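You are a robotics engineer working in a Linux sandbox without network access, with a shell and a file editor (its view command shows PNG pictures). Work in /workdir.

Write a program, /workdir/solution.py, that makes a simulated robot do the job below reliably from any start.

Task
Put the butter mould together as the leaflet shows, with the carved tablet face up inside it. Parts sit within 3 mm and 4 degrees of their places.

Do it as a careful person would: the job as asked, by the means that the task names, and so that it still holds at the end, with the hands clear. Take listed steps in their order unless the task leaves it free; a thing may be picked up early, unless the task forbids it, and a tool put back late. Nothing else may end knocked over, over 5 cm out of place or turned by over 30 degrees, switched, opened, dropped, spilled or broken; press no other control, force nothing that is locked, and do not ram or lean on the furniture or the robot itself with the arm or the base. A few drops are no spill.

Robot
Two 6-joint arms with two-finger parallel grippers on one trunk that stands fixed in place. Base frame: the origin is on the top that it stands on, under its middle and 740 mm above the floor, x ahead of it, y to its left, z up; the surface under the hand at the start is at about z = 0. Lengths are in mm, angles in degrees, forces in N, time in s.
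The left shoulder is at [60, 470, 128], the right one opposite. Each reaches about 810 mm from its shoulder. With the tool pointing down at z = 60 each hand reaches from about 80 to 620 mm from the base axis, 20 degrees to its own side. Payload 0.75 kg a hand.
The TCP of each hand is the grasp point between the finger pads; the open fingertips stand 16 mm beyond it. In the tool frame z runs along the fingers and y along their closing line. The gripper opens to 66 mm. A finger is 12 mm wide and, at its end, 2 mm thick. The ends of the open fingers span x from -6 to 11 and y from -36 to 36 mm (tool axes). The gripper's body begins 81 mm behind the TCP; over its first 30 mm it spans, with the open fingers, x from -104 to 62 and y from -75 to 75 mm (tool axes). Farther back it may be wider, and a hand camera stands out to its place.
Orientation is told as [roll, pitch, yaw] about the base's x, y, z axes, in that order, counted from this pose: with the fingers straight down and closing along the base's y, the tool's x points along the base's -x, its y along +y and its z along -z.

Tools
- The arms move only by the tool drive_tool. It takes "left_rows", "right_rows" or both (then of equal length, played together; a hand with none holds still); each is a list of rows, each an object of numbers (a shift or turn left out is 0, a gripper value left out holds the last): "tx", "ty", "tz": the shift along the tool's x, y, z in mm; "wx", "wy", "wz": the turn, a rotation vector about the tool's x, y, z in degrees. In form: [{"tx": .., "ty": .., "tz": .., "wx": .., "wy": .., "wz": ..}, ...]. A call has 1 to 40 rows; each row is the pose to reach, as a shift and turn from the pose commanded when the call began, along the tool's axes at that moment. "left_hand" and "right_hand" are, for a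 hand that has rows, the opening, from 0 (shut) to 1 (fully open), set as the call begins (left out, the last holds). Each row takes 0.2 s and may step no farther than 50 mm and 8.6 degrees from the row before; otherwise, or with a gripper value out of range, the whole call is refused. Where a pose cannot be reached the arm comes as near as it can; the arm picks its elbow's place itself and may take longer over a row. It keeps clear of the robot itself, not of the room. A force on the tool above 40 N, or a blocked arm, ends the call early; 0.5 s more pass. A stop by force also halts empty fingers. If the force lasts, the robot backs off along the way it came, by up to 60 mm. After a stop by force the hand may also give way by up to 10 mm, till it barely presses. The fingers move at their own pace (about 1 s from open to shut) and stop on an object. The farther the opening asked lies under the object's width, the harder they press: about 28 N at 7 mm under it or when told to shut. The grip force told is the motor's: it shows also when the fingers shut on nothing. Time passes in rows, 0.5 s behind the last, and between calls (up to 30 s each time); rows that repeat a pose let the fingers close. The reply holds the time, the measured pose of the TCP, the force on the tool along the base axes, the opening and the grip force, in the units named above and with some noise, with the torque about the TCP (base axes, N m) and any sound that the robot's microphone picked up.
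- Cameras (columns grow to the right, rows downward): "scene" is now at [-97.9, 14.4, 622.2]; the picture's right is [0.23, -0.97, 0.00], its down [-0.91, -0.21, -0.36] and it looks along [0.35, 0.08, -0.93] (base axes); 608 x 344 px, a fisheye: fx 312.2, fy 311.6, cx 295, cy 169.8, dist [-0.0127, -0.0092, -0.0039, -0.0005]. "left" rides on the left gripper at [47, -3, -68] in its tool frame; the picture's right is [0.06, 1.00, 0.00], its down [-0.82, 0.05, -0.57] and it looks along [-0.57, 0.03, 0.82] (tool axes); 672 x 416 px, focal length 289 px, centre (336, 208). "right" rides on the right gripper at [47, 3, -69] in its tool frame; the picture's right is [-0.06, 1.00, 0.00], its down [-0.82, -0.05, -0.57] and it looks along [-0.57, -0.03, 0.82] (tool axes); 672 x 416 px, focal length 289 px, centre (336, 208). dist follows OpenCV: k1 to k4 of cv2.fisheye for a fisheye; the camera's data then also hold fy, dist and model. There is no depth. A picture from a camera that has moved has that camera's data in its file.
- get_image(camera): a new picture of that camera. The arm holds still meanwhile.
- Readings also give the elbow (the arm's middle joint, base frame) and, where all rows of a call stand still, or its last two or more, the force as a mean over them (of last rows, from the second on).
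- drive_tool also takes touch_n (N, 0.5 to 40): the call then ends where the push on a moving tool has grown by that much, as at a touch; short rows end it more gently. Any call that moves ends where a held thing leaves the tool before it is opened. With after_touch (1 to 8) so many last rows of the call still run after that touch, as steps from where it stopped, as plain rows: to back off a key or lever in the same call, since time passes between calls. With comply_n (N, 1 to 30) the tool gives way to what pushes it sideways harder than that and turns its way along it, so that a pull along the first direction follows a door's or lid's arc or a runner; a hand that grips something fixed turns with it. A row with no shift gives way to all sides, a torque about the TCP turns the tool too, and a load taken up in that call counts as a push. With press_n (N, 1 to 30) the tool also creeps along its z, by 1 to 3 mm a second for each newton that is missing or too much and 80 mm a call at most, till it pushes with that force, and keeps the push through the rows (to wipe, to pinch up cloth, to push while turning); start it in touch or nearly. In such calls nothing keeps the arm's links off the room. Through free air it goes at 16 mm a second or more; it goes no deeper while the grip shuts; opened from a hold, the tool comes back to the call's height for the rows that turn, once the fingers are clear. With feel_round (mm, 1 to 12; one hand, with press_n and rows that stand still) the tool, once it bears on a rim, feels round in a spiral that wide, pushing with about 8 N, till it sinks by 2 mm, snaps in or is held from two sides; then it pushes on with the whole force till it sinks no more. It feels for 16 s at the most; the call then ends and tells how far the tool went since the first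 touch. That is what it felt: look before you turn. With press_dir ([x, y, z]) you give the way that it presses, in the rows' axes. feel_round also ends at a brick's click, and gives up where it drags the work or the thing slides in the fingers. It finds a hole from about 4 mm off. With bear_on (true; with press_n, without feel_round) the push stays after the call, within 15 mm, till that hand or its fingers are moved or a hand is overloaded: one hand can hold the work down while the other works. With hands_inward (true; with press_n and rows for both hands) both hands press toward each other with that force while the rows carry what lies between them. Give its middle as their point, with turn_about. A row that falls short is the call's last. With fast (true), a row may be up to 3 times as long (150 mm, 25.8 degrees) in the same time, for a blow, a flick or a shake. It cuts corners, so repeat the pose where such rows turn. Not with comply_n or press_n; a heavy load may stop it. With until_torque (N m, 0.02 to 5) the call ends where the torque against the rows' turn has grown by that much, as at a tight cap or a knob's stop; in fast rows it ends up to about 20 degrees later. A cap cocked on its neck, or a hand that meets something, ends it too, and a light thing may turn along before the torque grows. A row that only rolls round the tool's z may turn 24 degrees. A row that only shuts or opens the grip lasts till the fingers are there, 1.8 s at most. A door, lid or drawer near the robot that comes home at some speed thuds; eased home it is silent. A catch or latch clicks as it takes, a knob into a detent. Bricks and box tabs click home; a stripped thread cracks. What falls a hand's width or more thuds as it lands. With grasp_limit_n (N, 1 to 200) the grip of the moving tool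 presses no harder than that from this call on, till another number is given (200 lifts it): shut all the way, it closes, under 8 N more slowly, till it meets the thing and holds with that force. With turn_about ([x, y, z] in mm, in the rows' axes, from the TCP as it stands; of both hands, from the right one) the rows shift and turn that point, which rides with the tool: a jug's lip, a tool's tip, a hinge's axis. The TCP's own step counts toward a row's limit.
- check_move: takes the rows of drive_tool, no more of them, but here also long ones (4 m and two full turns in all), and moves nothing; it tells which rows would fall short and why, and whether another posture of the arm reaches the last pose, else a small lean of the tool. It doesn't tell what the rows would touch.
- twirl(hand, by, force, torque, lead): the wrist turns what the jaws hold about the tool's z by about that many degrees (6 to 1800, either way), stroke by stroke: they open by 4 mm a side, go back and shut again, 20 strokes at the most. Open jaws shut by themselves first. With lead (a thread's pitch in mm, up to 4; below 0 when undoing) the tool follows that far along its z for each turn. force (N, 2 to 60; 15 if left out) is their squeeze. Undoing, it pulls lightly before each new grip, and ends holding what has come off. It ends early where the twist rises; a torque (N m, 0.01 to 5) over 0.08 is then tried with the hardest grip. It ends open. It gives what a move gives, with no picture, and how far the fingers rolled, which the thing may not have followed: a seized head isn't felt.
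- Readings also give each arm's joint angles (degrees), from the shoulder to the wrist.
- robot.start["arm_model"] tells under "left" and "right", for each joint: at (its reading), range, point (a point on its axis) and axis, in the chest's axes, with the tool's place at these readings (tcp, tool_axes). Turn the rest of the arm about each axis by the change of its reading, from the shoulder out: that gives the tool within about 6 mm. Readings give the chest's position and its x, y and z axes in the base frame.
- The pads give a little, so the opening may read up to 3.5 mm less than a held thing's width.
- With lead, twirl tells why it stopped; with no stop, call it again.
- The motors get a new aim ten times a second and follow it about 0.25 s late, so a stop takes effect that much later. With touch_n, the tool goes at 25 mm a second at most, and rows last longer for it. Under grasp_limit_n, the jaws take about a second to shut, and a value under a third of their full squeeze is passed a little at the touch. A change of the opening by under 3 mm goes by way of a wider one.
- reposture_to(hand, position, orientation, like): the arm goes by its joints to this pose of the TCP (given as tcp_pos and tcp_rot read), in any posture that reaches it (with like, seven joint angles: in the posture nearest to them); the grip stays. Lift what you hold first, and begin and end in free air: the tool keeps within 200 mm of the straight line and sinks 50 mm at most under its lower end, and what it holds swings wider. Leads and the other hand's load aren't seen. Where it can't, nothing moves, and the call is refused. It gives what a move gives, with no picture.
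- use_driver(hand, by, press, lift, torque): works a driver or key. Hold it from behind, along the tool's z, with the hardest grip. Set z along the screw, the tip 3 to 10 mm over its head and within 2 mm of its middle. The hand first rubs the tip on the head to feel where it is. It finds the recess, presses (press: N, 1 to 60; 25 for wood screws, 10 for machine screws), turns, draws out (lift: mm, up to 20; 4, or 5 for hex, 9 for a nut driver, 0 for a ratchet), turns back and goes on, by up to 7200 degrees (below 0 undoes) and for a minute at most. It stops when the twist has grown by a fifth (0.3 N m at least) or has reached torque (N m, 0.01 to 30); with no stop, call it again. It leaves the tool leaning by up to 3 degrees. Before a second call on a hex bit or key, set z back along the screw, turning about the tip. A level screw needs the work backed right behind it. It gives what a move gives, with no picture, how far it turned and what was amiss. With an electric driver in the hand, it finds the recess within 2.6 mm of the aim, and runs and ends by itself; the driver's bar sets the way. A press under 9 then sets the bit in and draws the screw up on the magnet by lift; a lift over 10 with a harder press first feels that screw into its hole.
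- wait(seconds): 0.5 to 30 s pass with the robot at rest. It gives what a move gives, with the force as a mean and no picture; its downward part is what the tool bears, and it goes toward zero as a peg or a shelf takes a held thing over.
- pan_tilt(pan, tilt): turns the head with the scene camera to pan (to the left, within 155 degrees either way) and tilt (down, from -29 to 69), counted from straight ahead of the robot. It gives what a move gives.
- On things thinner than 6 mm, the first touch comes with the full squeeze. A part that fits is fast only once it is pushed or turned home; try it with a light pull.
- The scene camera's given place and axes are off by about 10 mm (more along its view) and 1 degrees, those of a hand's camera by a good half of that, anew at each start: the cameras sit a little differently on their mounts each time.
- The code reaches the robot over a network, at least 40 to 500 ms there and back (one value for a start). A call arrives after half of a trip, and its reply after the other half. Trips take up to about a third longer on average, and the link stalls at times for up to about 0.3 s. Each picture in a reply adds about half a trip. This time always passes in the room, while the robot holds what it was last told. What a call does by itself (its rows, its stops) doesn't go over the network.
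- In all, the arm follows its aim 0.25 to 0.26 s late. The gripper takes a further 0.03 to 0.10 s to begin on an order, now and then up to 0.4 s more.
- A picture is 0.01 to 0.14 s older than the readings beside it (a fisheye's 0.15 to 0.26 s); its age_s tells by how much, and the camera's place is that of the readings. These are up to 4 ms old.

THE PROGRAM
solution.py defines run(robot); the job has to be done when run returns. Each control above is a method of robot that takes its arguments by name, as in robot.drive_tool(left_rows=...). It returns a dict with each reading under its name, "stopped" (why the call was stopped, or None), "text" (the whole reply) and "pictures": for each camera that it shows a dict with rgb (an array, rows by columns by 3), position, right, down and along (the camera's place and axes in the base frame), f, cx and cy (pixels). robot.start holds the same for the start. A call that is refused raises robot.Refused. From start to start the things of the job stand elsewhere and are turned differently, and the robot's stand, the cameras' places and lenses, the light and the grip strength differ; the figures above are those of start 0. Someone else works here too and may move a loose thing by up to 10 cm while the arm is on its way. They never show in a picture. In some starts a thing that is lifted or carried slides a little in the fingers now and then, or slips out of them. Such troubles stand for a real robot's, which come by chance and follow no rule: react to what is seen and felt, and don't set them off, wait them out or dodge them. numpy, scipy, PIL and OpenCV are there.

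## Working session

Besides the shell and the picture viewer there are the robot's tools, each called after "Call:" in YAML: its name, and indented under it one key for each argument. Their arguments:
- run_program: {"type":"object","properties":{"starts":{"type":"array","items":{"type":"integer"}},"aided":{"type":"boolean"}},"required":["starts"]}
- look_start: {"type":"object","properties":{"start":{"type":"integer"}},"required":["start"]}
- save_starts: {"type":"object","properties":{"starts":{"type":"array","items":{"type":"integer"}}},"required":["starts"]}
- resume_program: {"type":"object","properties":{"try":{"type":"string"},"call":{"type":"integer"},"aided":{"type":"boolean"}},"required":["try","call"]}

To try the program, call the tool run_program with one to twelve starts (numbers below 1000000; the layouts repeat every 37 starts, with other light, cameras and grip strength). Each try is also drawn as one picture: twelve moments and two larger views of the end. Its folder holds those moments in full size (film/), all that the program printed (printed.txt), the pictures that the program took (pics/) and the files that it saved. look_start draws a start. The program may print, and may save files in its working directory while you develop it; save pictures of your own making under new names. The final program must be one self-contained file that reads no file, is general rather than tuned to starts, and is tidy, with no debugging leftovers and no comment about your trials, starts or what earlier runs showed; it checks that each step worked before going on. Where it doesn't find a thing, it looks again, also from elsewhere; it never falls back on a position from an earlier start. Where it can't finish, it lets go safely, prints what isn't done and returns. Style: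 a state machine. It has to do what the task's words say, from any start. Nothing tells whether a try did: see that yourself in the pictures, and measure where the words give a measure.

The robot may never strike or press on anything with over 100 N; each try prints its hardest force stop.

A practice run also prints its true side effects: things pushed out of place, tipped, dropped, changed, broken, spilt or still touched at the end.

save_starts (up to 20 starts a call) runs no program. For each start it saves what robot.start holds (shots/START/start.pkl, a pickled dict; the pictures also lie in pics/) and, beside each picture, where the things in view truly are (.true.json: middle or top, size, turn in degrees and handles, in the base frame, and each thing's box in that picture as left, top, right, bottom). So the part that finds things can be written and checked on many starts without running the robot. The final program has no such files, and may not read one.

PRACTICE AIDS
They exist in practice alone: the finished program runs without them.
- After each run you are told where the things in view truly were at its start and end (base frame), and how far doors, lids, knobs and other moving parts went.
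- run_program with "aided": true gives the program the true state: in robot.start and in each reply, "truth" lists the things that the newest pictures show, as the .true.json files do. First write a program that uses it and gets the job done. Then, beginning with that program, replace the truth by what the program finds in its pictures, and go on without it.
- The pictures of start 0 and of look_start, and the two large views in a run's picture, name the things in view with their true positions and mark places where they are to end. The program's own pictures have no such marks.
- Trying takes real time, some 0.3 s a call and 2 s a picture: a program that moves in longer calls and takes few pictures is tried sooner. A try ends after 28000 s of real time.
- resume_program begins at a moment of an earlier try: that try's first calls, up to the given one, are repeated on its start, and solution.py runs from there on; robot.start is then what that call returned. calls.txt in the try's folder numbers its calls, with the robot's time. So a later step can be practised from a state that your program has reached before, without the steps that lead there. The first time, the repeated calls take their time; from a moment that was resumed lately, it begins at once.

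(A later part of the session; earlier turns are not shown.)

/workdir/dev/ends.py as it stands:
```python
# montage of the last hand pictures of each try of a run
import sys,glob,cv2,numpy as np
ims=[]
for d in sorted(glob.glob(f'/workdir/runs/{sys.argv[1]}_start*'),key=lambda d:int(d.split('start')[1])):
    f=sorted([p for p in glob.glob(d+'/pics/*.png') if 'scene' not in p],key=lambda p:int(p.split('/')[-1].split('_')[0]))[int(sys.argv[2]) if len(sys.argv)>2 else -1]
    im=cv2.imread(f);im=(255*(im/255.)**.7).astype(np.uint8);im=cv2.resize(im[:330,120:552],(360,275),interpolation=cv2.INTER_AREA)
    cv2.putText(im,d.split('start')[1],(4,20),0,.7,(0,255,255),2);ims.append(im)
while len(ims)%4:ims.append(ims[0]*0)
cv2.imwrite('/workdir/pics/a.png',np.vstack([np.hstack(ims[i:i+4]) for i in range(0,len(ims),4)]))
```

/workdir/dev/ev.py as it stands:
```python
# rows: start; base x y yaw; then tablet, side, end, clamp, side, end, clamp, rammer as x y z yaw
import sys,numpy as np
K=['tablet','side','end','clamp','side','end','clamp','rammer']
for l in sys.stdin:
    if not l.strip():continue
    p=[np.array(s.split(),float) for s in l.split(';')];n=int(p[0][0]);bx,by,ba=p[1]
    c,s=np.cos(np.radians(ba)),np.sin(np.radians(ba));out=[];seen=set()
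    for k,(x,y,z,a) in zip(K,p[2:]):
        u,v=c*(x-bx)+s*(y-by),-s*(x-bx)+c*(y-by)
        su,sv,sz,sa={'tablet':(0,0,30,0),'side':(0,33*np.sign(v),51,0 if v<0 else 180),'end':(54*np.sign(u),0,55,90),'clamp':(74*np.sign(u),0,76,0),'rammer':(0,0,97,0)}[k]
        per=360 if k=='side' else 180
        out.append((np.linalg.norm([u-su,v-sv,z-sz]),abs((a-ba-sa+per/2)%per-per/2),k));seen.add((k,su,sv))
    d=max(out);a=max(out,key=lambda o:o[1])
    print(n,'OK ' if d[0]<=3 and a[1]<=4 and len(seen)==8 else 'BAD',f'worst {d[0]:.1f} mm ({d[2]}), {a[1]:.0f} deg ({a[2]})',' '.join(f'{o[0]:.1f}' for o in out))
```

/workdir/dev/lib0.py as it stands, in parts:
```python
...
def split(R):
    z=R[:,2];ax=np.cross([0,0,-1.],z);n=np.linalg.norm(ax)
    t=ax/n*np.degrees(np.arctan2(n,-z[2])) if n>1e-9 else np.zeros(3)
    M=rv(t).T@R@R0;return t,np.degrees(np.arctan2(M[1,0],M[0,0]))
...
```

```bash
cd /workdir; python3 dev/ev.py <<'E'
172;224 16 -47;224 16 30 -47;200 -7 51 -47;261 -24 55 -137;275 -38 76 133;248 38 51 133;187 55 55 -137;173 69 76 -47;224 16 97 -47
173;244 -64 72;244 -64 30 72;275 -74 51 72;260 -12 55 -18;222 -134 76 -108;212 -54 51 -108;227 -115 55 162;267 6 76 72;243 -65 97 72
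174;156 -1 78;156 -1 30 78;124 6 51 -102;167 52 55 168;141 -73 76 78;189 -8 51 78;144 -54 55 168;171 72 76 78;157 -2 97 78
175;158 -9 101;158 -9 30 101;126 -15 51 -79;148 44 55 -169;144 64 76 -79;191 -2 51 101;169 -62 55 -169;173 -81 76 -79;158 -8 97 101
176;290 32 135;290 32 30 135;267 8 51 -45;251 70 55 -135;342 -20 76 -45;313 55 51 135;329 -6 55 -135;237 83 76 135;291 32 97 136
177;184 22 -58;183 22 30 122;156 4 51 -58;154 68 55 -148;144 85 76 122;212 40 51 122;213 -24 55 -148;223 -40 76 -58;183 23 97 122
178;150 30 -74;150 30 30 106;118 20 51 -74;135 81 55 -164;170 -42 76 106;182 38 51 106;165 -23 55 -164;129 100 76 -74;150 28 97 106
179;216 -23 -135;216 -23 30 45;239 -47 51 45;254 14 55 135;268 29 76 45;193 0 51 -135;178 -62 55 135;164 -76 76 45;214 -24 97 45
180;269 10 -45;269 10 30 -45;245 -13 51 -45;231 49 55 -135;321 -42 76 135;292 33 51 135;307 -28 55 -135;216 63 76 135;269 11 97 135
181;218 12 15;218 12 30 -165;227 -20 51 15;165 -2 55 -75;289 31 76 15;209 44 51 -165;270 26 55 -75;146 -8 76 15;218 13 97 15
182;210 24 150;210 24 30 -30;193 -4 51 -30;163 52 55 -120;146 62 76 -30;226 53 51 150;257 -3 55 -120;274 -13 76 150;209 25 97 -30
183;200 -1 0;200 -1 30 180;199 -34 51 0;254 -1 55 -90;274 -2 76 180;200 32 51 180;146 -1 55 -90;126 -1 76 0;199 -1 97 180
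E
python3 dev/ends.py 041; ls runs/041_start173/pics | head -150 | tr '\n' ' '; cat dev/mont.py
```

```text
172 OK  worst 1.2 mm (clamp), 0 deg (tablet) 0.0 0.5 0.5 0.5 0.5 0.5 1.2 0.0
173 OK  worst 1.4 mm (rammer), 0 deg (tablet) 0.0 0.4 0.9 0.9 0.6 0.5 0.4 1.4
174 OK  worst 1.4 mm (rammer), 0 deg (tablet) 0.0 0.3 0.3 0.5 0.7 0.8 0.7 1.4
175 OK  worst 1.1 mm (clamp), 0 deg (tablet) 0.0 0.5 0.3 0.4 0.9 0.7 1.1 1.0
176 OK  worst 1.5 mm (clamp), 1 deg (rammer) 0.0 0.7 0.8 0.5 0.5 0.8 1.5 1.0
177 OK  worst 1.4 mm (rammer), 0 deg (tablet) 1.0 0.5 1.4 0.8 0.5 0.4 0.8 1.4
178 OK  worst 2.0 mm (rammer), 0 deg (tablet) 0.0 0.9 0.9 1.0 1.1 1.1 1.3 2.0
179 OK  worst 2.2 mm (rammer), 0 deg (tablet) 0.0 0.7 1.2 0.5 0.5 0.8 0.7 2.2
180 OK  worst 1.0 mm (rammer), 0 deg (tablet) 0.0 0.7 0.8 0.5 0.5 0.3 1.0 1.0
181 OK  worst 1.0 mm (rammer), 0 deg (tablet) 0.0 0.5 0.8 0.5 0.5 0.2 1.0 1.0
182 OK  worst 1.4 mm (rammer), 0 deg (tablet) 0.0 0.8 1.0 1.0 0.7 0.2 0.1 1.4
183 OK  worst 1.0 mm (side), 0 deg (tablet) 0.0 1.0 0.0 1.0 0.0 0.0 0.0 1.0
000_left.json 000_left.png 000_right.json 000_right.png 000_scene.json 000_scene.png 002_scene.json 002_scene.png 005_scene.json 005_scene.png 010_left.json 010_left.png 014_left.json 014_left.png 019_right.json 019_right.png 022_right.json 022_right.png 023_scene.json 023_scene.png 031_right.json 031_right.png 041_right.json 041_right.png 050_right.json 050_right.png 052_right.json 052_right.png 056_right.json 056_right.png 063_right.json 063_right.png 067_right.json 067_right.png 073_right.json 073_right.png 076_scene.json 076_scene.png 080_left.json 080_left.png 084_left.json 084_left.png 092_left.json 092_left.png 094_left.json 094_left.png 098_left.json 098_left.png 102_left.json 102_left.png 108_left.json 108_left.png 114_left.json 114_left.png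 120_left.json 120_left.png 123_scene.json 123_scene.png 125_left.json 125_left.png 129_left.json 129_left.png 136_left.json 136_left.png 138_left.json 138_left.png 144_left.json 144_left.png 147_left.json 147_left.png 153_left.json 153_left.png 155_scene.json 155_scene.png 157_left.json 157_left.png 160_left.json 160_left.png 167_left.json 167_left.png 170_left.json 170_left.png 176_left.json 176_left.png 181_left.json 181_left.png 187_left.json 187_left.png 189_scene.json 189_scene.png 191_left.json 191_left.png 194_left.json 194_left.png 201_left.json 201_left.png 211_left.json 211_left.png 213_scene.json 213_scene.png 215_right.json 215_right.png 218_right.json 218_right.png 225_right.json 225_right.png 227_right.json 227_right.png 230_right.json 230_right.png 236_right.json 236_right.png 248_right.json 248_right.png 251_right.json 251_right.png 257_right.json 257_right.png 259_scene.json 259_scene.png 262_right.json 262_right.png 266_right.json 266_right.png 272_right.json 272_right.png 275_right.json 275_right.png 278_right.json 278_right.png 282_right.json 282_right.png 285_right.json 285_right.png 291_right.json 291_right.png 293_scene.json 293_scene.png 296_right.json 296_right.png 300_right.json 300_right.png 307_right.json 307_right.png 309_right.json 309_right.png 312_right.json 312_right.png 315_right.json 315_right.png import sys,pickle,numpy as np,cv2
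def montage(ims,cols=2,labels=None,scale=1):
    ims=[cv2.resize(i,None,fx=scale,fy=scale,interpolation=cv2.INTER_CUBIC if scale>1 else cv2.INTER_AREA) if scale!=1 else i.copy() for i in ims]
    h=max(i.shape[0] for i in ims);w=max(i.shape[1] for i in ims)
    W=np.zeros((h*((len(ims)+cols-1)//cols),w*cols,3),np.uint8)
    for k,i in enumerate(ims):
        i=np.ascontiguousarray(i)
        if labels: cv2.putText(i,str(labels[k]),(4,i.shape[0]-6),0,0.5,(255,255,0),1)
        W[(k//cols)*h:(k//cols)*h+i.shape[0],(k%cols)*w:(k%cols)*w+i.shape[1]]=i
    return W
def save(W,name='pics/a.png'): cv2.imwrite(name,W[...,::-1])
if __name__=='__main__':
    L=pickle.load(open(sys.argv[1]+'/log.pkl','rb'));idx=[int(a) for a in sys.argv[3:]]
    save(montage([L[i]['pic']['rgb'] for i in idx],2,[f"{i} {L[i]['tag']}" for i in idx]),sys.argv[2])
```

View /workdir/pics/a.png

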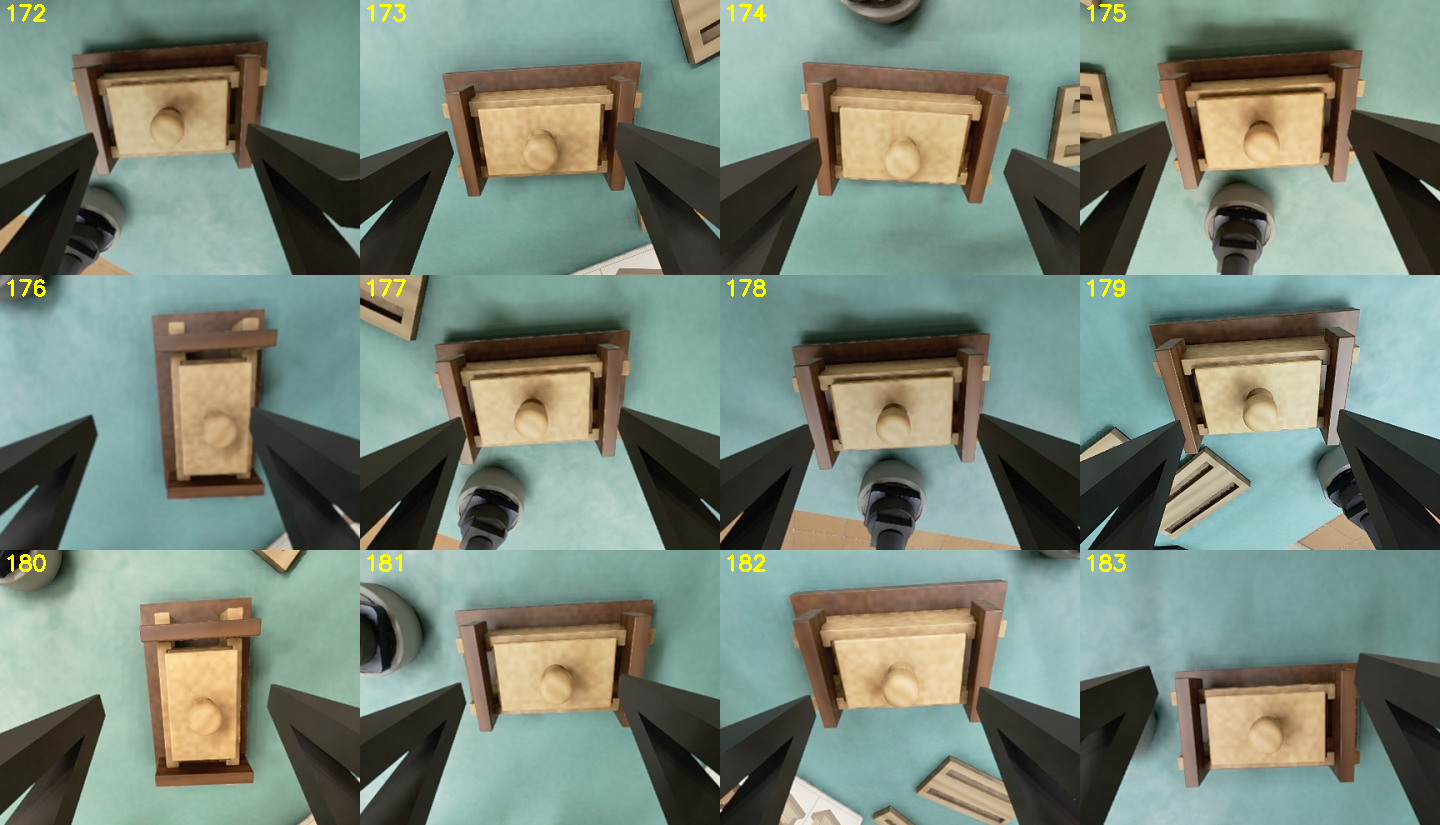

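```bash
cd /workdir; cat > dev/tabs.py <<'E'
# montage of the last hand picture before the last step of each try of a run
import sys,glob,cv2,numpy as np
ims=[]
for d in sorted(glob.glob(f'/workdir/runs/{sys.argv[1]}_start*'),key=lambda d:int(d.split('start')[1])):
    P=sorted(glob.glob(d+'/pics/*.png'),key=lambda p:int(p.split('/')[-1].split('_')[0]))
    ends=[P[i-1] for i in range(1,len(P)) if 'scene' in P[i] and 'scene' not in P[i-1]]
    f=ends[-2]
    im=cv2.imread(f);im=(255*(im/255.)**.6).astype(np.uint8);im=cv2.resize(im[30:290,166:506],(360,275),interpolation=cv2.INTER_CUBIC)
    cv2.putText(im,d.split('start')[1]+' '+f.split('/')[-1][:3],(4,20),0,.7,(0,255,255),2);ims.append(im)
while len(ims)%4:ims.append(ims[0]*0)
cv2.imwrite('/workdir/pics/b.png',np.vstack([np.hstack(ims[i:i+4]) for i in range(0,len(ims),4)]))
E
python3 dev/tabs.py 041
```

```text
(no output)
```

View /workdir/pics/b.png

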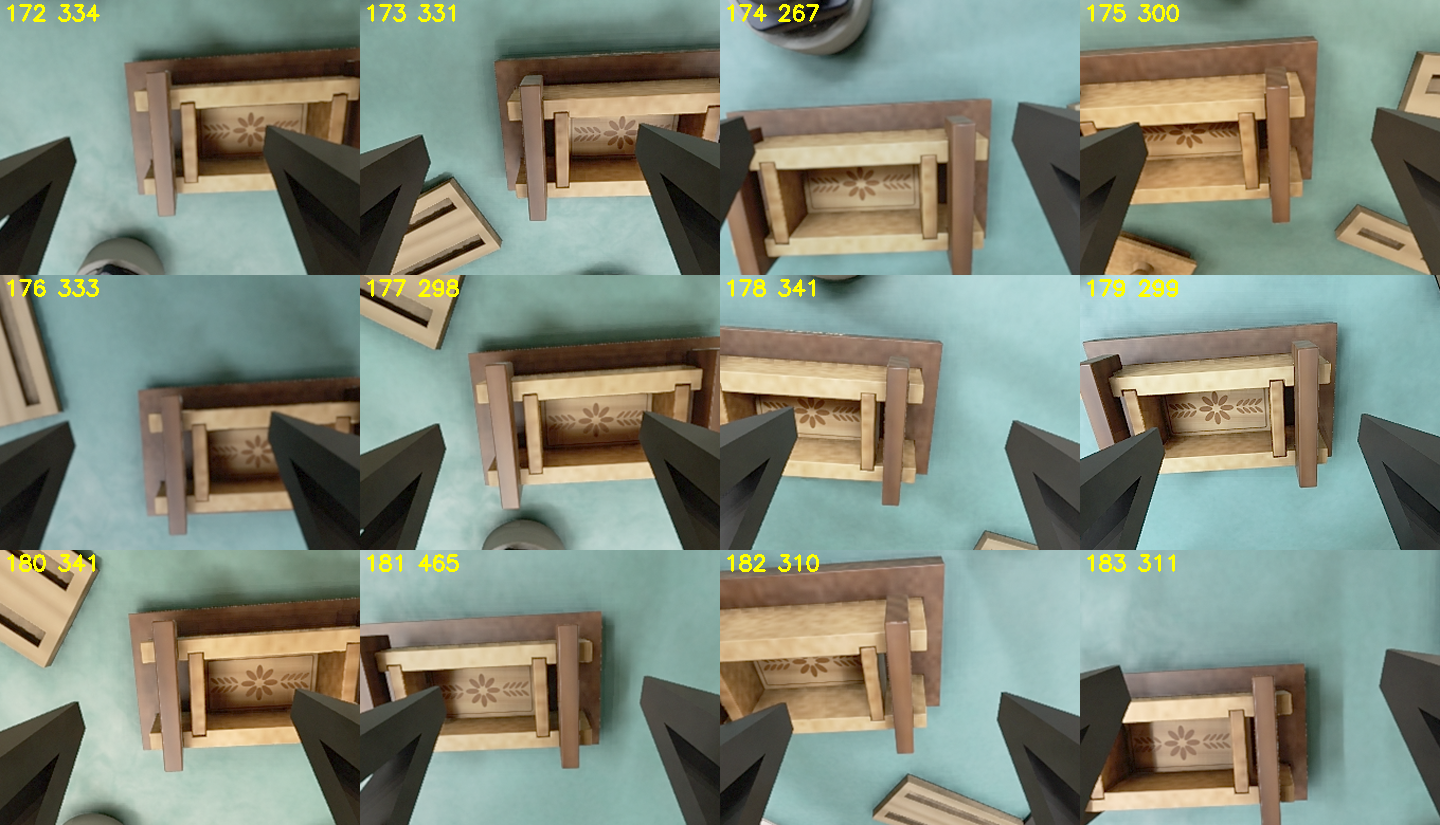

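Call:
run_program:
  starts: [184,185,186,187,188,189,190,191,192,193,194,195]

```text
start 184: the program ran to its end; ended at 1046 s after 627 calls; force stops 0; side effects: none; picture: runs/042_start184/film.png
truly, at the start (base frame, mm): butter mould base middle [184.0, -162.0, 14.0], turned -67.0 degrees; carved tablet middle [186.0, -650.0, 9.0], turned -154.0 degrees; grooved side middle [156.0, 154.0, 38.0], turned -117.0 degrees; end board middle [339.0, 141.0, 34.0], turned -54.0 degrees; wooden clamp middle [469.0, -521.0, 23.0], turned 19.0 degrees; grooved side middle [206.0, 129.0, 38.0], turned -117.0 degrees; end board middle [396.0, 64.0, 34.0], turned -54.0 degrees; wooden clamp middle [183.0, -382.0, 23.0], turned -169.0 degrees; butter rammer middle [324.0, -389.0, 32.0], turned 102.0 degrees; end holder middle [368.0, 103.0, 8.0], turned -54.0 degrees; side holder middle [181.0, 141.0, 8.0], turned -117.0 degrees; leaflet middle [611.0, -137.0, 133.0], turned -79.0 degrees
truly, at the end (base frame, mm): butter mould base middle [260.0, -29.0, 14.0], turned -135.0 degrees; carved tablet middle [260.0, -28.0, 30.0], turned 44.0 degrees; grooved side middle [190.0, 155.0, 39.0], turned -117.0 degrees; end board middle [339.0, 141.0, 34.0], turned -54.0 degrees; wooden clamp middle [469.0, -521.0, 23.0], turned 19.0 degrees; grooved side middle [213.0, 125.0, 38.0], turned -117.0 degrees; end board middle [396.0, 64.0, 34.0], turned -54.0 degrees; wooden clamp middle [183.0, -382.0, 23.0], turned -169.0 degrees; butter rammer middle [324.0, -389.0, 32.0], turned 102.0 degrees
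Held up in state CARRY: the side slipped from the fingers.
Held up in state SEARCH: not found: side, side.
Held up in state SEARCH: not found: side, side.
Held up in state SEARCH: not found: side.
Held up in state SEARCH: not found: side.
Not in place: side, side, end, end, clamp, clamp, rammer (not found: side).

start 185: the program ran to its end; ended at 574 s after 321 calls; force stops 0; side effects: none; picture: runs/042_start185/film.png
truly, at the start (base frame, mm): butter mould base middle [297.0, 110.0, 14.0], turned -104.0 degrees; carved tablet middle [380.0, -364.0, 9.0], turned 150.0 degrees; grooved side middle [114.0, 252.0, 38.0], turned -90.0 degrees; end board middle [452.0, 433.0, 34.0], turned -127.0 degrees; wooden clamp middle [141.0, 74.0, 23.0], turned 169.0 degrees; grooved side middle [170.0, 252.0, 38.0], turned -90.0 degrees; end board middle [395.0, 356.0, 34.0], turned -127.0 degrees; wooden clamp middle [201.0, -287.0, 23.0], turned -108.0 degrees; butter rammer middle [206.0, -155.0, 32.0], turned 164.0 degrees; end holder middle [423.0, 394.0, 8.0], turned -127.0 degrees; leaflet middle [576.0, -22.0, 133.0], turned -91.0 degrees; side holder middle [142.0, 252.0, 8.0], turned -90.0 degrees
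truly, at the end (base frame, mm): butter mould base middle [258.0, 24.0, 14.0], turned -106.0 degrees; carved tablet middle [258.0, 24.0, 30.0], turned -106.0 degrees; grooved side middle [290.0, 14.0, 51.0], turned 74.0 degrees; end board middle [273.0, 76.0, 55.0], turned 164.0 degrees; wooden clamp middle [278.0, 95.0, 76.0], turned -106.0 degrees; grooved side middle [226.0, 33.0, 51.0], turned -106.0 degrees; end board middle [243.0, -28.0, 55.0], turned 164.0 degrees; wooden clamp middle [238.0, -47.0, 76.0], turned -106.0 degrees; butter rammer middle [257.0, 25.0, 97.0], turned -106.0 degrees; end holder middle [422.0, 395.0, 8.0], turned -126.0 degrees; side holder middle [142.0, 253.0, 8.0], turned -90.0 degrees
The butter mould is together.

start 186: the program ran to its end; ended at 585 s after 354 calls; force stops 0; side effects: none; picture: runs/042_start186/film.png
truly, at the start (base frame, mm): butter mould base middle [214.0, 55.0, 14.0], turned -51.0 degrees; carved tablet middle [307.0, -358.0, 9.0], turned -112.0 degrees; grooved side middle [155.0, 311.0, 38.0], turned -95.0 degrees; end board middle [310.0, 417.0, 34.0], turned -79.0 degrees; wooden clamp middle [177.0, -126.0, 23.0], turned -88.0 degrees; grooved side middle [211.0, 306.0, 38.0], turned -95.0 degrees; end board middle [329.0, 323.0, 34.0], turned -79.0 degrees; wooden clamp middle [269.0, -173.0, 23.0], turned -104.0 degrees; butter rammer middle [187.0, -300.0, 32.0], turned -81.0 degrees; side holder middle [183.0, 309.0, 8.0], turned -95.0 degrees; end holder middle [319.0, 370.0, 8.0], turned -79.0 degrees; leaflet middle [523.0, -6.0, 133.0], turned -98.0 degrees
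truly, at the end (base frame, mm): butter mould base middle [213.0, -2.0, 14.0], turned -29.0 degrees; carved tablet middle [213.0, -2.0, 30.0], turned -29.0 degrees; grooved side middle [197.0, -31.0, 51.0], turned -29.0 degrees; end board middle [261.0, -28.0, 55.0], turned -119.0 degrees; wooden clamp middle [278.0, -37.0, 76.0], turned -29.0 degrees; grooved side middle [229.0, 27.0, 51.0], turned 151.0 degrees; end board middle [165.0, 25.0, 55.0], turned -118.0 degrees; wooden clamp middle [148.0, 34.0, 76.0], turned -29.0 degrees; butter rammer middle [211.0, -1.0, 97.0], turned -28.0 degrees; end holder middle [319.0, 370.0, 8.0], turned -80.0 degrees; side holder middle [183.0, 309.0, 8.0], turned -95.0 degrees
Held up in state GRASP: the tablet is not where it was seen.
The butter mould is together.

start 187: the program ran to its end; ended at 568 s after 317 calls; force stops 0; side effects: none; picture: runs/042_start187/film.png
truly, at the start (base frame, mm): butter mould base middle [294.0, 122.0, 14.0], turned 110.0 degrees; carved tablet middle [208.0, -68.0, 9.0], turned -32.0 degrees; grooved side middle [233.0, 386.0, 38.0], turned -77.0 degrees; end board middle [439.0, 357.0, 34.0], turned -95.0 degrees; wooden clamp middle [107.0, -180.0, 23.0], turned 161.0 degrees; grooved side middle [288.0, 399.0, 38.0], turned -77.0 degrees; end board middle [431.0, 261.0, 34.0], turned -95.0 degrees; wooden clamp middle [231.0, -239.0, 23.0], turned 14.0 degrees; butter rammer middle [401.0, -56.0, 32.0], turned -3.0 degrees; end holder middle [435.0, 309.0, 8.0], turned -95.0 degrees; side holder middle [260.0, 392.0, 8.0], turned -77.0 degrees; leaflet middle [616.0, 196.0, 133.0], turned -82.0 degrees
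truly, at the end (base frame, mm): butter mould base middle [220.0, 72.0, 14.0], turned 151.0 degrees; grooved side middle [204.0, 44.0, 51.0], turned -29.0 degrees; end board middle [173.0, 99.0, 55.0], turned -120.0 degrees; wooden clamp middle [285.0, 36.0, 76.0], turned 150.0 degrees; grooved side middle [237.0, 101.0, 51.0], turned 151.0 degrees; end board middle [267.0, 46.0, 55.0], turned -119.0 degrees; wooden clamp middle [156.0, 109.0, 76.0], turned 150.0 degrees; butter rammer middle [220.0, 73.0, 97.0], turned -30.0 degrees; side holder middle [260.0, 393.0, 8.0], turned -77.0 degrees; end holder middle [435.0, 309.0, 8.0], turned -94.0 degrees
The butter mould is together.

start 188: the program ran to its end; ended at 606 s after 420 calls; force stops 0; side effects: none; picture: runs/042_start188/film.png
truly, at the start (base frame, mm): butter mould base middle [136.0, -249.0, 14.0], turned 88.0 degrees; carved tablet middle [139.0, 35.0, 9.0], turned 135.0 degrees; grooved side middle [174.0, 230.0, 38.0], turned -74.0 degrees; end board middle [340.0, 238.0, 34.0], turned -55.0 degrees; wooden clamp middle [296.0, -275.0, 23.0], turned 86.0 degrees; grooved side middle [227.0, 246.0, 38.0], turned -74.0 degrees; end board middle [395.0, 159.0, 34.0], turned -55.0 degrees; wooden clamp middle [216.0, -476.0, 23.0], turned 16.0 degrees; butter rammer middle [309.0, -138.0, 32.0], turned -11.0 degrees; end holder middle [368.0, 198.0, 8.0], turned -55.0 degrees; side holder middle [200.0, 238.0, 8.0], turned -74.0 degrees; leaflet middle [598.0, -103.0, 133.0], turned -91.0 degrees
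truly, at the end (base frame, mm): butter mould base middle [330.0, 4.0, 14.0], turned 179.0 degrees; carved tablet middle [330.0, 5.0, 30.0], turned 179.0 degrees; grooved side middle [329.0, -29.0, 51.0], turned -2.0 degrees; end board middle [276.0, 6.0, 55.0], turned -91.0 degrees; wooden clamp middle [256.0, 7.0, 76.0], turned -1.0 degrees; grooved side middle [331.0, 38.0, 51.0], turned 179.0 degrees; end board middle [384.0, 3.0, 55.0], turned -91.0 degrees; wooden clamp middle [404.0, 3.0, 76.0], turned -1.0 degrees; butter rammer middle [330.0, 4.0, 97.0], turned -2.0 degrees; side holder middle [200.0, 240.0, 8.0], turned -74.0 degrees
Held up in state CHECK: the side does not sit right.
The butter mould is together.

start 189: the program ran to its end; ended at 549 s after 275 calls; force stops 0; side effects: none; picture: runs/042_start189/film.png
truly, at the start (base frame, mm): butter mould base middle [352.0, 36.0, 14.0], turned -177.0 degrees; carved tablet middle [151.0, 27.0, 9.0], turned 129.0 degrees; grooved side middle [234.0, 275.0, 38.0], turned -80.0 degrees; end board middle [430.0, 381.0, 34.0], turned -115.0 degrees; wooden clamp middle [476.0, -225.0, 23.0], turned -5.0 degrees; grooved side middle [289.0, 285.0, 38.0], turned -80.0 degrees; end board middle [389.0, 294.0, 34.0], turned -115.0 degrees; wooden clamp middle [305.0, -120.0, 23.0], turned -123.0 degrees; butter rammer middle [201.0, -245.0, 32.0], turned 133.0 degrees; side holder middle [262.0, 280.0, 8.0], turned -80.0 degrees; end holder middle [409.0, 337.0, 8.0], turned -115.0 degrees; leaflet middle [619.0, 146.0, 133.0], turned -81.0 degrees
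truly, at the end (base frame, mm): butter mould base middle [351.0, 36.0, 14.0], turned -178.0 degrees; carved tablet middle [351.0, 37.0, 30.0], turned -178.0 degrees; grooved side middle [352.0, 3.0, 51.0], turned 2.0 degrees; end board middle [405.0, 39.0, 55.0], turned 92.0 degrees; wooden clamp middle [277.0, 33.0, 76.0], turned 2.0 degrees; grooved side middle [350.0, 70.0, 51.0], turned -178.0 degrees; end board middle [297.0, 34.0, 55.0], turned -88.0 degrees; wooden clamp middle [425.0, 39.0, 76.0], turned -178.0 degrees; butter rammer middle [351.0, 37.0, 97.0], turned 2.0 degrees; end holder middle [409.0, 337.0, 8.0], turned -115.0 degrees; side holder middle [262.0, 280.0, 8.0], turned -80.0 degrees
Held up in state SEAT: the end is not where it was seen.
The butter mould is together.

start 190: the program ran to its end; ended at 521 s after 312 calls; force stops 0; side effects: none; picture: runs/042_start190/film.png
truly, at the start (base frame, mm): butter mould base middle [214.0, 5.0, 14.0], turned -146.0 degrees; carved tablet middle [332.0, -366.0, 9.0], turned 57.0 degrees; grooved side middle [150.0, 254.0, 38.0], turned -79.0 degrees; end board middle [320.0, 300.0, 34.0], turned -74.0 degrees; wooden clamp middle [219.0, -348.0, 23.0], turned -60.0 degrees; grooved side middle [205.0, 265.0, 38.0], turned -79.0 degrees; end board middle [346.0, 207.0, 34.0], turned -74.0 degrees; wooden clamp middle [285.0, -478.0, 23.0], turned -109.0 degrees; butter rammer middle [403.0, -213.0, 32.0], turned -71.0 degrees; leaflet middle [558.0, 140.0, 133.0], turned -99.0 degrees; end holder middle [333.0, 253.0, 8.0], turned -74.0 degrees; side holder middle [178.0, 260.0, 8.0], turned -79.0 degrees
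truly, at the end (base frame, mm): butter mould base middle [213.0, 2.0, 14.0], turned -146.0 degrees; carved tablet middle [213.0, 2.0, 30.0], turned 34.0 degrees; grooved side middle [231.0, -26.0, 51.0], turned 34.0 degrees; end board middle [168.0, -28.0, 55.0], turned -56.0 degrees; wooden clamp middle [152.0, -40.0, 76.0], turned 34.0 degrees; grooved side middle [194.0, 29.0, 51.0], turned -146.0 degrees; end board middle [258.0, 32.0, 55.0], turned -56.0 degrees; wooden clamp middle [275.0, 43.0, 76.0], turned -146.0 degrees; butter rammer middle [214.0, 2.0, 97.0], turned -146.0 degrees; end holder middle [333.0, 255.0, 8.0], turned -74.0 degrees; side holder middle [177.0, 261.0, 8.0], turned -79.0 degrees
Held up in state GRASP: the tablet is not where it was seen.
The butter mould is together.

start 191: the program ran to its end; ended at 568 s after 288 calls; force stops 0; side effects: none; picture: runs/042_start191/film.png
truly, at the start (base frame, mm): butter mould base middle [221.0, -11.0, 14.0], turned -115.0 degrees; carved tablet middle [189.0, -218.0, 9.0], turned 2.0 degrees; grooved side middle [189.0, 309.0, 38.0], turned -101.0 degrees; end board middle [426.0, 347.0, 34.0], turned -99.0 degrees; wooden clamp middle [296.0, -351.0, 23.0], turned 63.0 degrees; grooved side middle [244.0, 298.0, 38.0], turned -101.0 degrees; end board middle [411.0, 252.0, 34.0], turned -99.0 degrees; wooden clamp middle [344.0, -480.0, 23.0], turned -10.0 degrees; butter rammer middle [410.0, -31.0, 32.0], turned 145.0 degrees; end holder middle [418.0, 300.0, 8.0], turned -99.0 degrees; side holder middle [216.0, 304.0, 8.0], turned -101.0 degrees; leaflet middle [618.0, 101.0, 133.0], turned -89.0 degrees
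truly, at the end (base frame, mm): butter mould base middle [221.0, -13.0, 14.0], turned -116.0 degrees; carved tablet middle [221.0, -12.0, 30.0], turned 64.0 degrees; grooved side middle [251.0, -27.0, 51.0], turned 64.0 degrees; end board middle [245.0, 36.0, 55.0], turned 154.0 degrees; wooden clamp middle [253.0, 54.0, 76.0], turned 64.0 degrees; grooved side middle [191.0, 1.0, 51.0], turned -116.0 degrees; end board middle [198.0, -62.0, 55.0], turned 154.0 degrees; wooden clamp middle [189.0, -79.0, 76.0], turned 64.0 degrees; butter rammer middle [222.0, -13.0, 97.0], turned -116.0 degrees; side holder middle [216.0, 304.0, 8.0], turned -101.0 degrees; end holder middle [418.0, 300.0, 8.0], turned -99.0 degrees
The butter mould is together.

start 192: the program ran to its end; ended at 921 s after 584 calls; force stops 0; side effects: none; picture: runs/042_start192/film.png
truly, at the start (base frame, mm): butter mould base middle [226.0, -44.0, 14.0], turned -145.0 degrees; carved tablet middle [225.0, -429.0, 9.0], turned -91.0 degrees; grooved side middle [151.0, 226.0, 38.0], turned -87.0 degrees; end board middle [402.0, 296.0, 34.0], turned -89.0 degrees; wooden clamp middle [376.0, -499.0, 23.0], turned -28.0 degrees; grooved side middle [207.0, 229.0, 38.0], turned -87.0 degrees; end board middle [405.0, 200.0, 34.0], turned -89.0 degrees; wooden clamp middle [319.0, -241.0, 23.0], turned 99.0 degrees; butter rammer middle [457.0, -302.0, 32.0], turned -99.0 degrees; leaflet middle [591.0, 10.0, 133.0], turned -96.0 degrees; end holder middle [404.0, 248.0, 8.0], turned -89.0 degrees; side holder middle [179.0, 228.0, 8.0], turned -87.0 degrees
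truly, at the end (base frame, mm): butter mould base middle [204.0, 0.0, 14.0], turned 179.0 degrees; carved tablet middle [204.0, 1.0, 30.0], turned -1.0 degrees; grooved side middle [203.0, -33.0, 51.0], turned -1.0 degrees; end board middle [258.0, -1.0, 55.0], turned -91.0 degrees; wooden clamp middle [278.0, -1.0, 76.0], turned -1.0 degrees; grooved side middle [205.0, 34.0, 51.0], turned 179.0 degrees; end board middle [150.0, 1.0, 55.0], turned -91.0 degrees; wooden clamp middle [130.0, 2.0, 76.0], turned 179.0 degrees; butter rammer middle [204.0, -1.0, 97.0], turned -1.0 degrees; end holder middle [403.0, 248.0, 8.0], turned -89.0 degrees
Held up in state CARRY: the tablet slipped from the fingers.
Held up in state CARRY: the side slipped from the fingers.
Held up in state CHECK: the side does not sit right.
Held up in state CHECK: the side does not sit right.
The butter mould is together.

start 193: the program ran to its end; ended at 564 s after 317 calls; force stops 0; side effects: none; picture: runs/042_start193/film.png
truly, at the start (base frame, mm): butter mould base middle [160.0, -140.0, 14.0], turned -113.0 degrees; carved tablet middle [162.0, 82.0, 9.0], turned -105.0 degrees; grooved side middle [266.0, 308.0, 38.0], turned -88.0 degrees; end board middle [460.0, 246.0, 34.0], turned -93.0 degrees; wooden clamp middle [412.0, -57.0, 23.0], turned 151.0 degrees; grooved side middle [322.0, 310.0, 38.0], turned -88.0 degrees; end board middle [455.0, 150.0, 34.0], turned -93.0 degrees; wooden clamp middle [258.0, -539.0, 23.0], turned -14.0 degrees; butter rammer middle [383.0, -426.0, 32.0], turned 75.0 degrees; end holder middle [457.0, 198.0, 8.0], turned -93.0 degrees; side holder middle [294.0, 309.0, 8.0], turned -88.0 degrees; leaflet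 middle [632.0, -11.0, 133.0], turned -86.0 degrees
truly, at the end (base frame, mm): butter mould base middle [243.0, -29.0, 14.0], turned -137.0 degrees; carved tablet middle [243.0, -28.0, 30.0], turned -137.0 degrees; grooved side middle [266.0, -53.0, 51.0], turned 43.0 degrees; end board middle [203.0, -66.0, 55.0], turned 133.0 degrees; wooden clamp middle [298.0, 21.0, 76.0], turned -137.0 degrees; grooved side middle [221.0, -5.0, 51.0], turned -137.0 degrees; end board middle [283.0, 8.0, 55.0], turned -47.0 degrees; wooden clamp middle [190.0, -80.0, 76.0], turned 43.0 degrees; butter rammer middle [243.0, -31.0, 97.0], turned 43.0 degrees; side holder middle [294.0, 309.0, 8.0], turned -88.0 degrees
The butter mould is together.

start 194: the program ran to its end; ended at 620 s after 360 calls; force stops 0; side effects: none; picture: runs/042_start194/film.png
truly, at the start (base frame, mm): butter mould base middle [316.0, -3.0, 14.0], turned 99.0 degrees; carved tablet middle [133.0, -275.0, 9.0], turned -121.0 degrees; grooved side middle [208.0, 323.0, 38.0], turned -119.0 degrees; end board middle [434.0, 290.0, 34.0], turned -91.0 degrees; wooden clamp middle [97.0, -3.0, 23.0], turned 34.0 degrees; grooved side middle [257.0, 295.0, 38.0], turned -119.0 degrees; end board middle [432.0, 194.0, 34.0], turned -91.0 degrees; wooden clamp middle [328.0, -519.0, 23.0], turned -162.0 degrees; butter rammer middle [407.0, -283.0, 32.0], turned -85.0 degrees; leaflet middle [596.0, -28.0, 133.0], turned -90.0 degrees; end holder middle [433.0, 242.0, 8.0], turned -91.0 degrees; side holder middle [233.0, 309.0, 8.0], turned -119.0 degrees
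truly, at the end (base frame, mm): butter mould base middle [215.0, 27.0, 14.0], turned 105.0 degrees; carved tablet middle [214.0, 27.0, 30.0], turned -75.0 degrees; grooved side middle [183.0, 18.0, 51.0], turned -75.0 degrees; end board middle [201.0, 79.0, 55.0], turned -165.0 degrees; wooden clamp middle [195.0, 98.0, 76.0], turned 105.0 degrees; grooved side middle [247.0, 36.0, 51.0], turned 105.0 degrees; end board middle [230.0, -25.0, 55.0], turned -165.0 degrees; wooden clamp middle [234.0, -44.0, 76.0], turned -75.0 degrees; butter rammer middle [216.0, 27.0, 97.0], turned -75.0 degrees; side holder middle [231.0, 311.0, 8.0], turned -119.0 degrees; end holder middle [433.0, 242.0, 8.0], turned -91.0 degrees
Held up in state GRASP: the base is not where it was seen.
The butter mould is together.

start 195: the program ran to its end; ended at 552 s after 350 calls; force stops 0; side effects: none; picture: runs/042_start195/film.png
truly, at the start (base frame, mm): butter mould base middle [337.0, 46.0, 14.0], turned 178.0 degrees; carved tablet middle [158.0, -320.0, 9.0], turned 144.0 degrees; grooved side middle [166.0, 332.0, 38.0], turned -104.0 degrees; end board middle [465.0, 385.0, 34.0], turned -94.0 degrees; wooden clamp middle [186.0, -148.0, 23.0], turned -55.0 degrees; grooved side middle [220.0, 318.0, 38.0], turned -104.0 degrees; end board middle [457.0, 289.0, 34.0], turned -94.0 degrees; wooden clamp middle [396.0, -241.0, 23.0], turned 85.0 degrees; butter rammer middle [356.0, -135.0, 32.0], turned 142.0 degrees; end holder middle [461.0, 337.0, 8.0], turned -94.0 degrees; side holder middle [193.0, 325.0, 8.0], turned -104.0 degrees; leaflet middle [615.0, 85.0, 133.0], turned -92.0 degrees
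truly, at the end (base frame, mm): butter mould base middle [245.0, 19.0, 14.0], turned -179.0 degrees; carved tablet middle [244.0, 20.0, 30.0], turned -179.0 degrees; grooved side middle [245.0, -14.0, 51.0], turned 1.0 degrees; end board middle [190.0, 19.0, 55.0], turned -89.0 degrees; wooden clamp middle [171.0, 18.0, 76.0], turned 1.0 degrees; grooved side middle [244.0, 53.0, 51.0], turned -179.0 degrees; end board middle [298.0, 20.0, 55.0], turned -89.0 degrees; wooden clamp middle [318.0, 20.0, 76.0], turned 1.0 degrees; butter rammer middle [244.0, 20.0, 97.0], turned -179.0 degrees; side holder middle [191.0, 326.0, 8.0], turned -104.0 degrees; end holder middle [459.0, 338.0, 8.0], turned -94.0 degrees
Held up in state GRASP: the rammer is not where it was seen.
The butter mould is together.
```

```bash
cd /workdir; python3 dev/ev.py <<'E'
185;258 24 -106;258 24 30 -106;290 14 51 74;273 76 55 164;278 95 76 -106;226 33 51 -106;243 -28 55 164;238 -47 76 -106;257 25 97 -106
186;213 -2 -29;213 -2 30 -29;197 -31 51 -29;261 -28 55 -119;278 -37 76 -29;229 27 51 151;165 25 55 -118;148 34 76 -29;211 -1 97 -28
187;220 72 151;220 72 30 151;204 44 51 -29;173 99 55 -120;285 36 76 150;237 101 51 151;267 46 55 -119;156 109 76 150;220 73 97 -30
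188;330 4 179;330 5 30 179;329 -29 51 -2;276 6 55 -91;256 7 76 -1;331 38 51 179;384 3 55 -91;404 3 76 -1;330 4 97 -2
189;351 36 -178;351 37 30 -178;352 3 51 2;405 39 55 92;277 33 76 2;350 70 51 -178;297 34 55 -88;425 39 76 -178;351 37 97 2
190;213 2 -146;213 2 30 34;231 -26 51 34;168 -28 55 -56;152 -40 76 34;194 29 51 -146;258 32 55 -56;275 43 76 -146;214 2 97 -146
191;221 -13 -116;221 -12 30 64;251 -27 51 64;245 36 55 154;253 54 76 64;191 1 51 -116;198 -62 55 154;189 -79 76 64;222 -13 97 -116
192;204 0 179;204 1 30 -1;203 -33 51 -1;258 -1 55 -91;278 -1 76 -1;205 34 51 179;150 1 55 -91;130 2 76 179;204 -1 97 -1
193;243 -29 -137;243 -28 30 -137;266 -53 51 43;203 -66 55 133;298 21 76 -137;221 -5 51 -137;283 8 55 -47;190 -80 76 43;243 -31 97 43
194;215 27 105;214 27 30 -75;183 18 51 -75;201 79 55 -165;195 98 76 105;247 36 51 105;230 -25 55 -165;234 -44 76 -75;216 27 97 -75
195;245 19 -179;244 20 30 -179;245 -14 51 1;190 19 55 -89;171 18 76 1;244 53 51 -179;298 20 55 -89;318 20 76 1;244 20 97 -179
E
python3 dev/tabs.py 042; ls runs/042_start184/pics/*.png | sed 's/.*\///' | sort -n | head -70 | tr '\n' ' '
```

```text
185 OK  worst 1.4 mm (rammer), 0 deg (tablet) 0.0 0.9 0.1 0.4 0.3 0.1 0.4 1.4
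186 OK  worst 2.2 mm (rammer), 1 deg (end) 0.0 0.1 0.8 0.9 0.1 1.1 0.3 2.2
187 OK  worst 1.3 mm (clamp), 1 deg (end) 0.0 0.9 0.9 0.3 1.0 0.3 1.3 1.0
188 OK  worst 1.7 mm (clamp), 1 deg (side) 1.0 0.4 1.1 1.7 1.1 0.1 0.3 0.0
189 OK  worst 1.1 mm (end), 0 deg (tablet) 1.0 0.2 1.1 0.4 1.0 0.1 0.4 1.0
190 OK  worst 1.0 mm (rammer), 0 deg (tablet) 0.0 0.8 0.3 0.7 0.7 0.3 0.8 1.0
191 OK  worst 1.0 mm (rammer), 0 deg (tablet) 1.0 0.6 0.6 0.7 0.6 0.8 0.7 1.0
192 OK  worst 1.1 mm (side), 0 deg (tablet) 1.0 0.4 0.1 0.3 1.1 0.1 0.7 1.0
193 OK  worst 2.0 mm (rammer), 0 deg (tablet) 1.0 0.5 0.5 1.0 0.5 0.5 1.2 2.0
194 OK  worst 1.0 mm (end), 0 deg (tablet) 1.0 0.5 0.2 1.0 0.5 1.0 0.5 1.0
195 OK  worst 1.4 mm (tablet), 0 deg (tablet) 1.4 0.6 1.4 0.3 1.1 1.0 1.0 1.4
000_left.png 000_right.png 000_scene.png 002_scene.png 005_scene.png 012_left.png 015_left.png 020_right.png 023_right.png 024_scene.png 027_right.png 031_right.png 040_right.png 048_right.png 051_scene.png 060_right.png 071_right.png 095_right.png 098_right.png 104_right.png 107_right.png 113_right.png 116_scene.png 118_left.png 122_left.png 135_scene.png 138_scene.png 141_scene.png 145_left.png 148_left.png 150_left.png 153_left.png 156_left.png 158_left.png 161_left.png 164_left.png 166_left.png 169_left.png 172_left.png 174_left.png 177_left.png 179_left.png 182_left.png 185_left.png 187_left.png 189_left.png 193_left.png 195_left.png 197_left.png 200_left.png 203_left.png 205_left.png 208_left.png 211_left.png 213_left.png 216_left.png 218_left.png 220_left.png 223_scene.png 226_left.png 228_left.png 230_left.png 234_left.png 236_left.png 238_left.png 241_left.png 244_left.png 246_left.png 251_right.png 254_right.png 
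```

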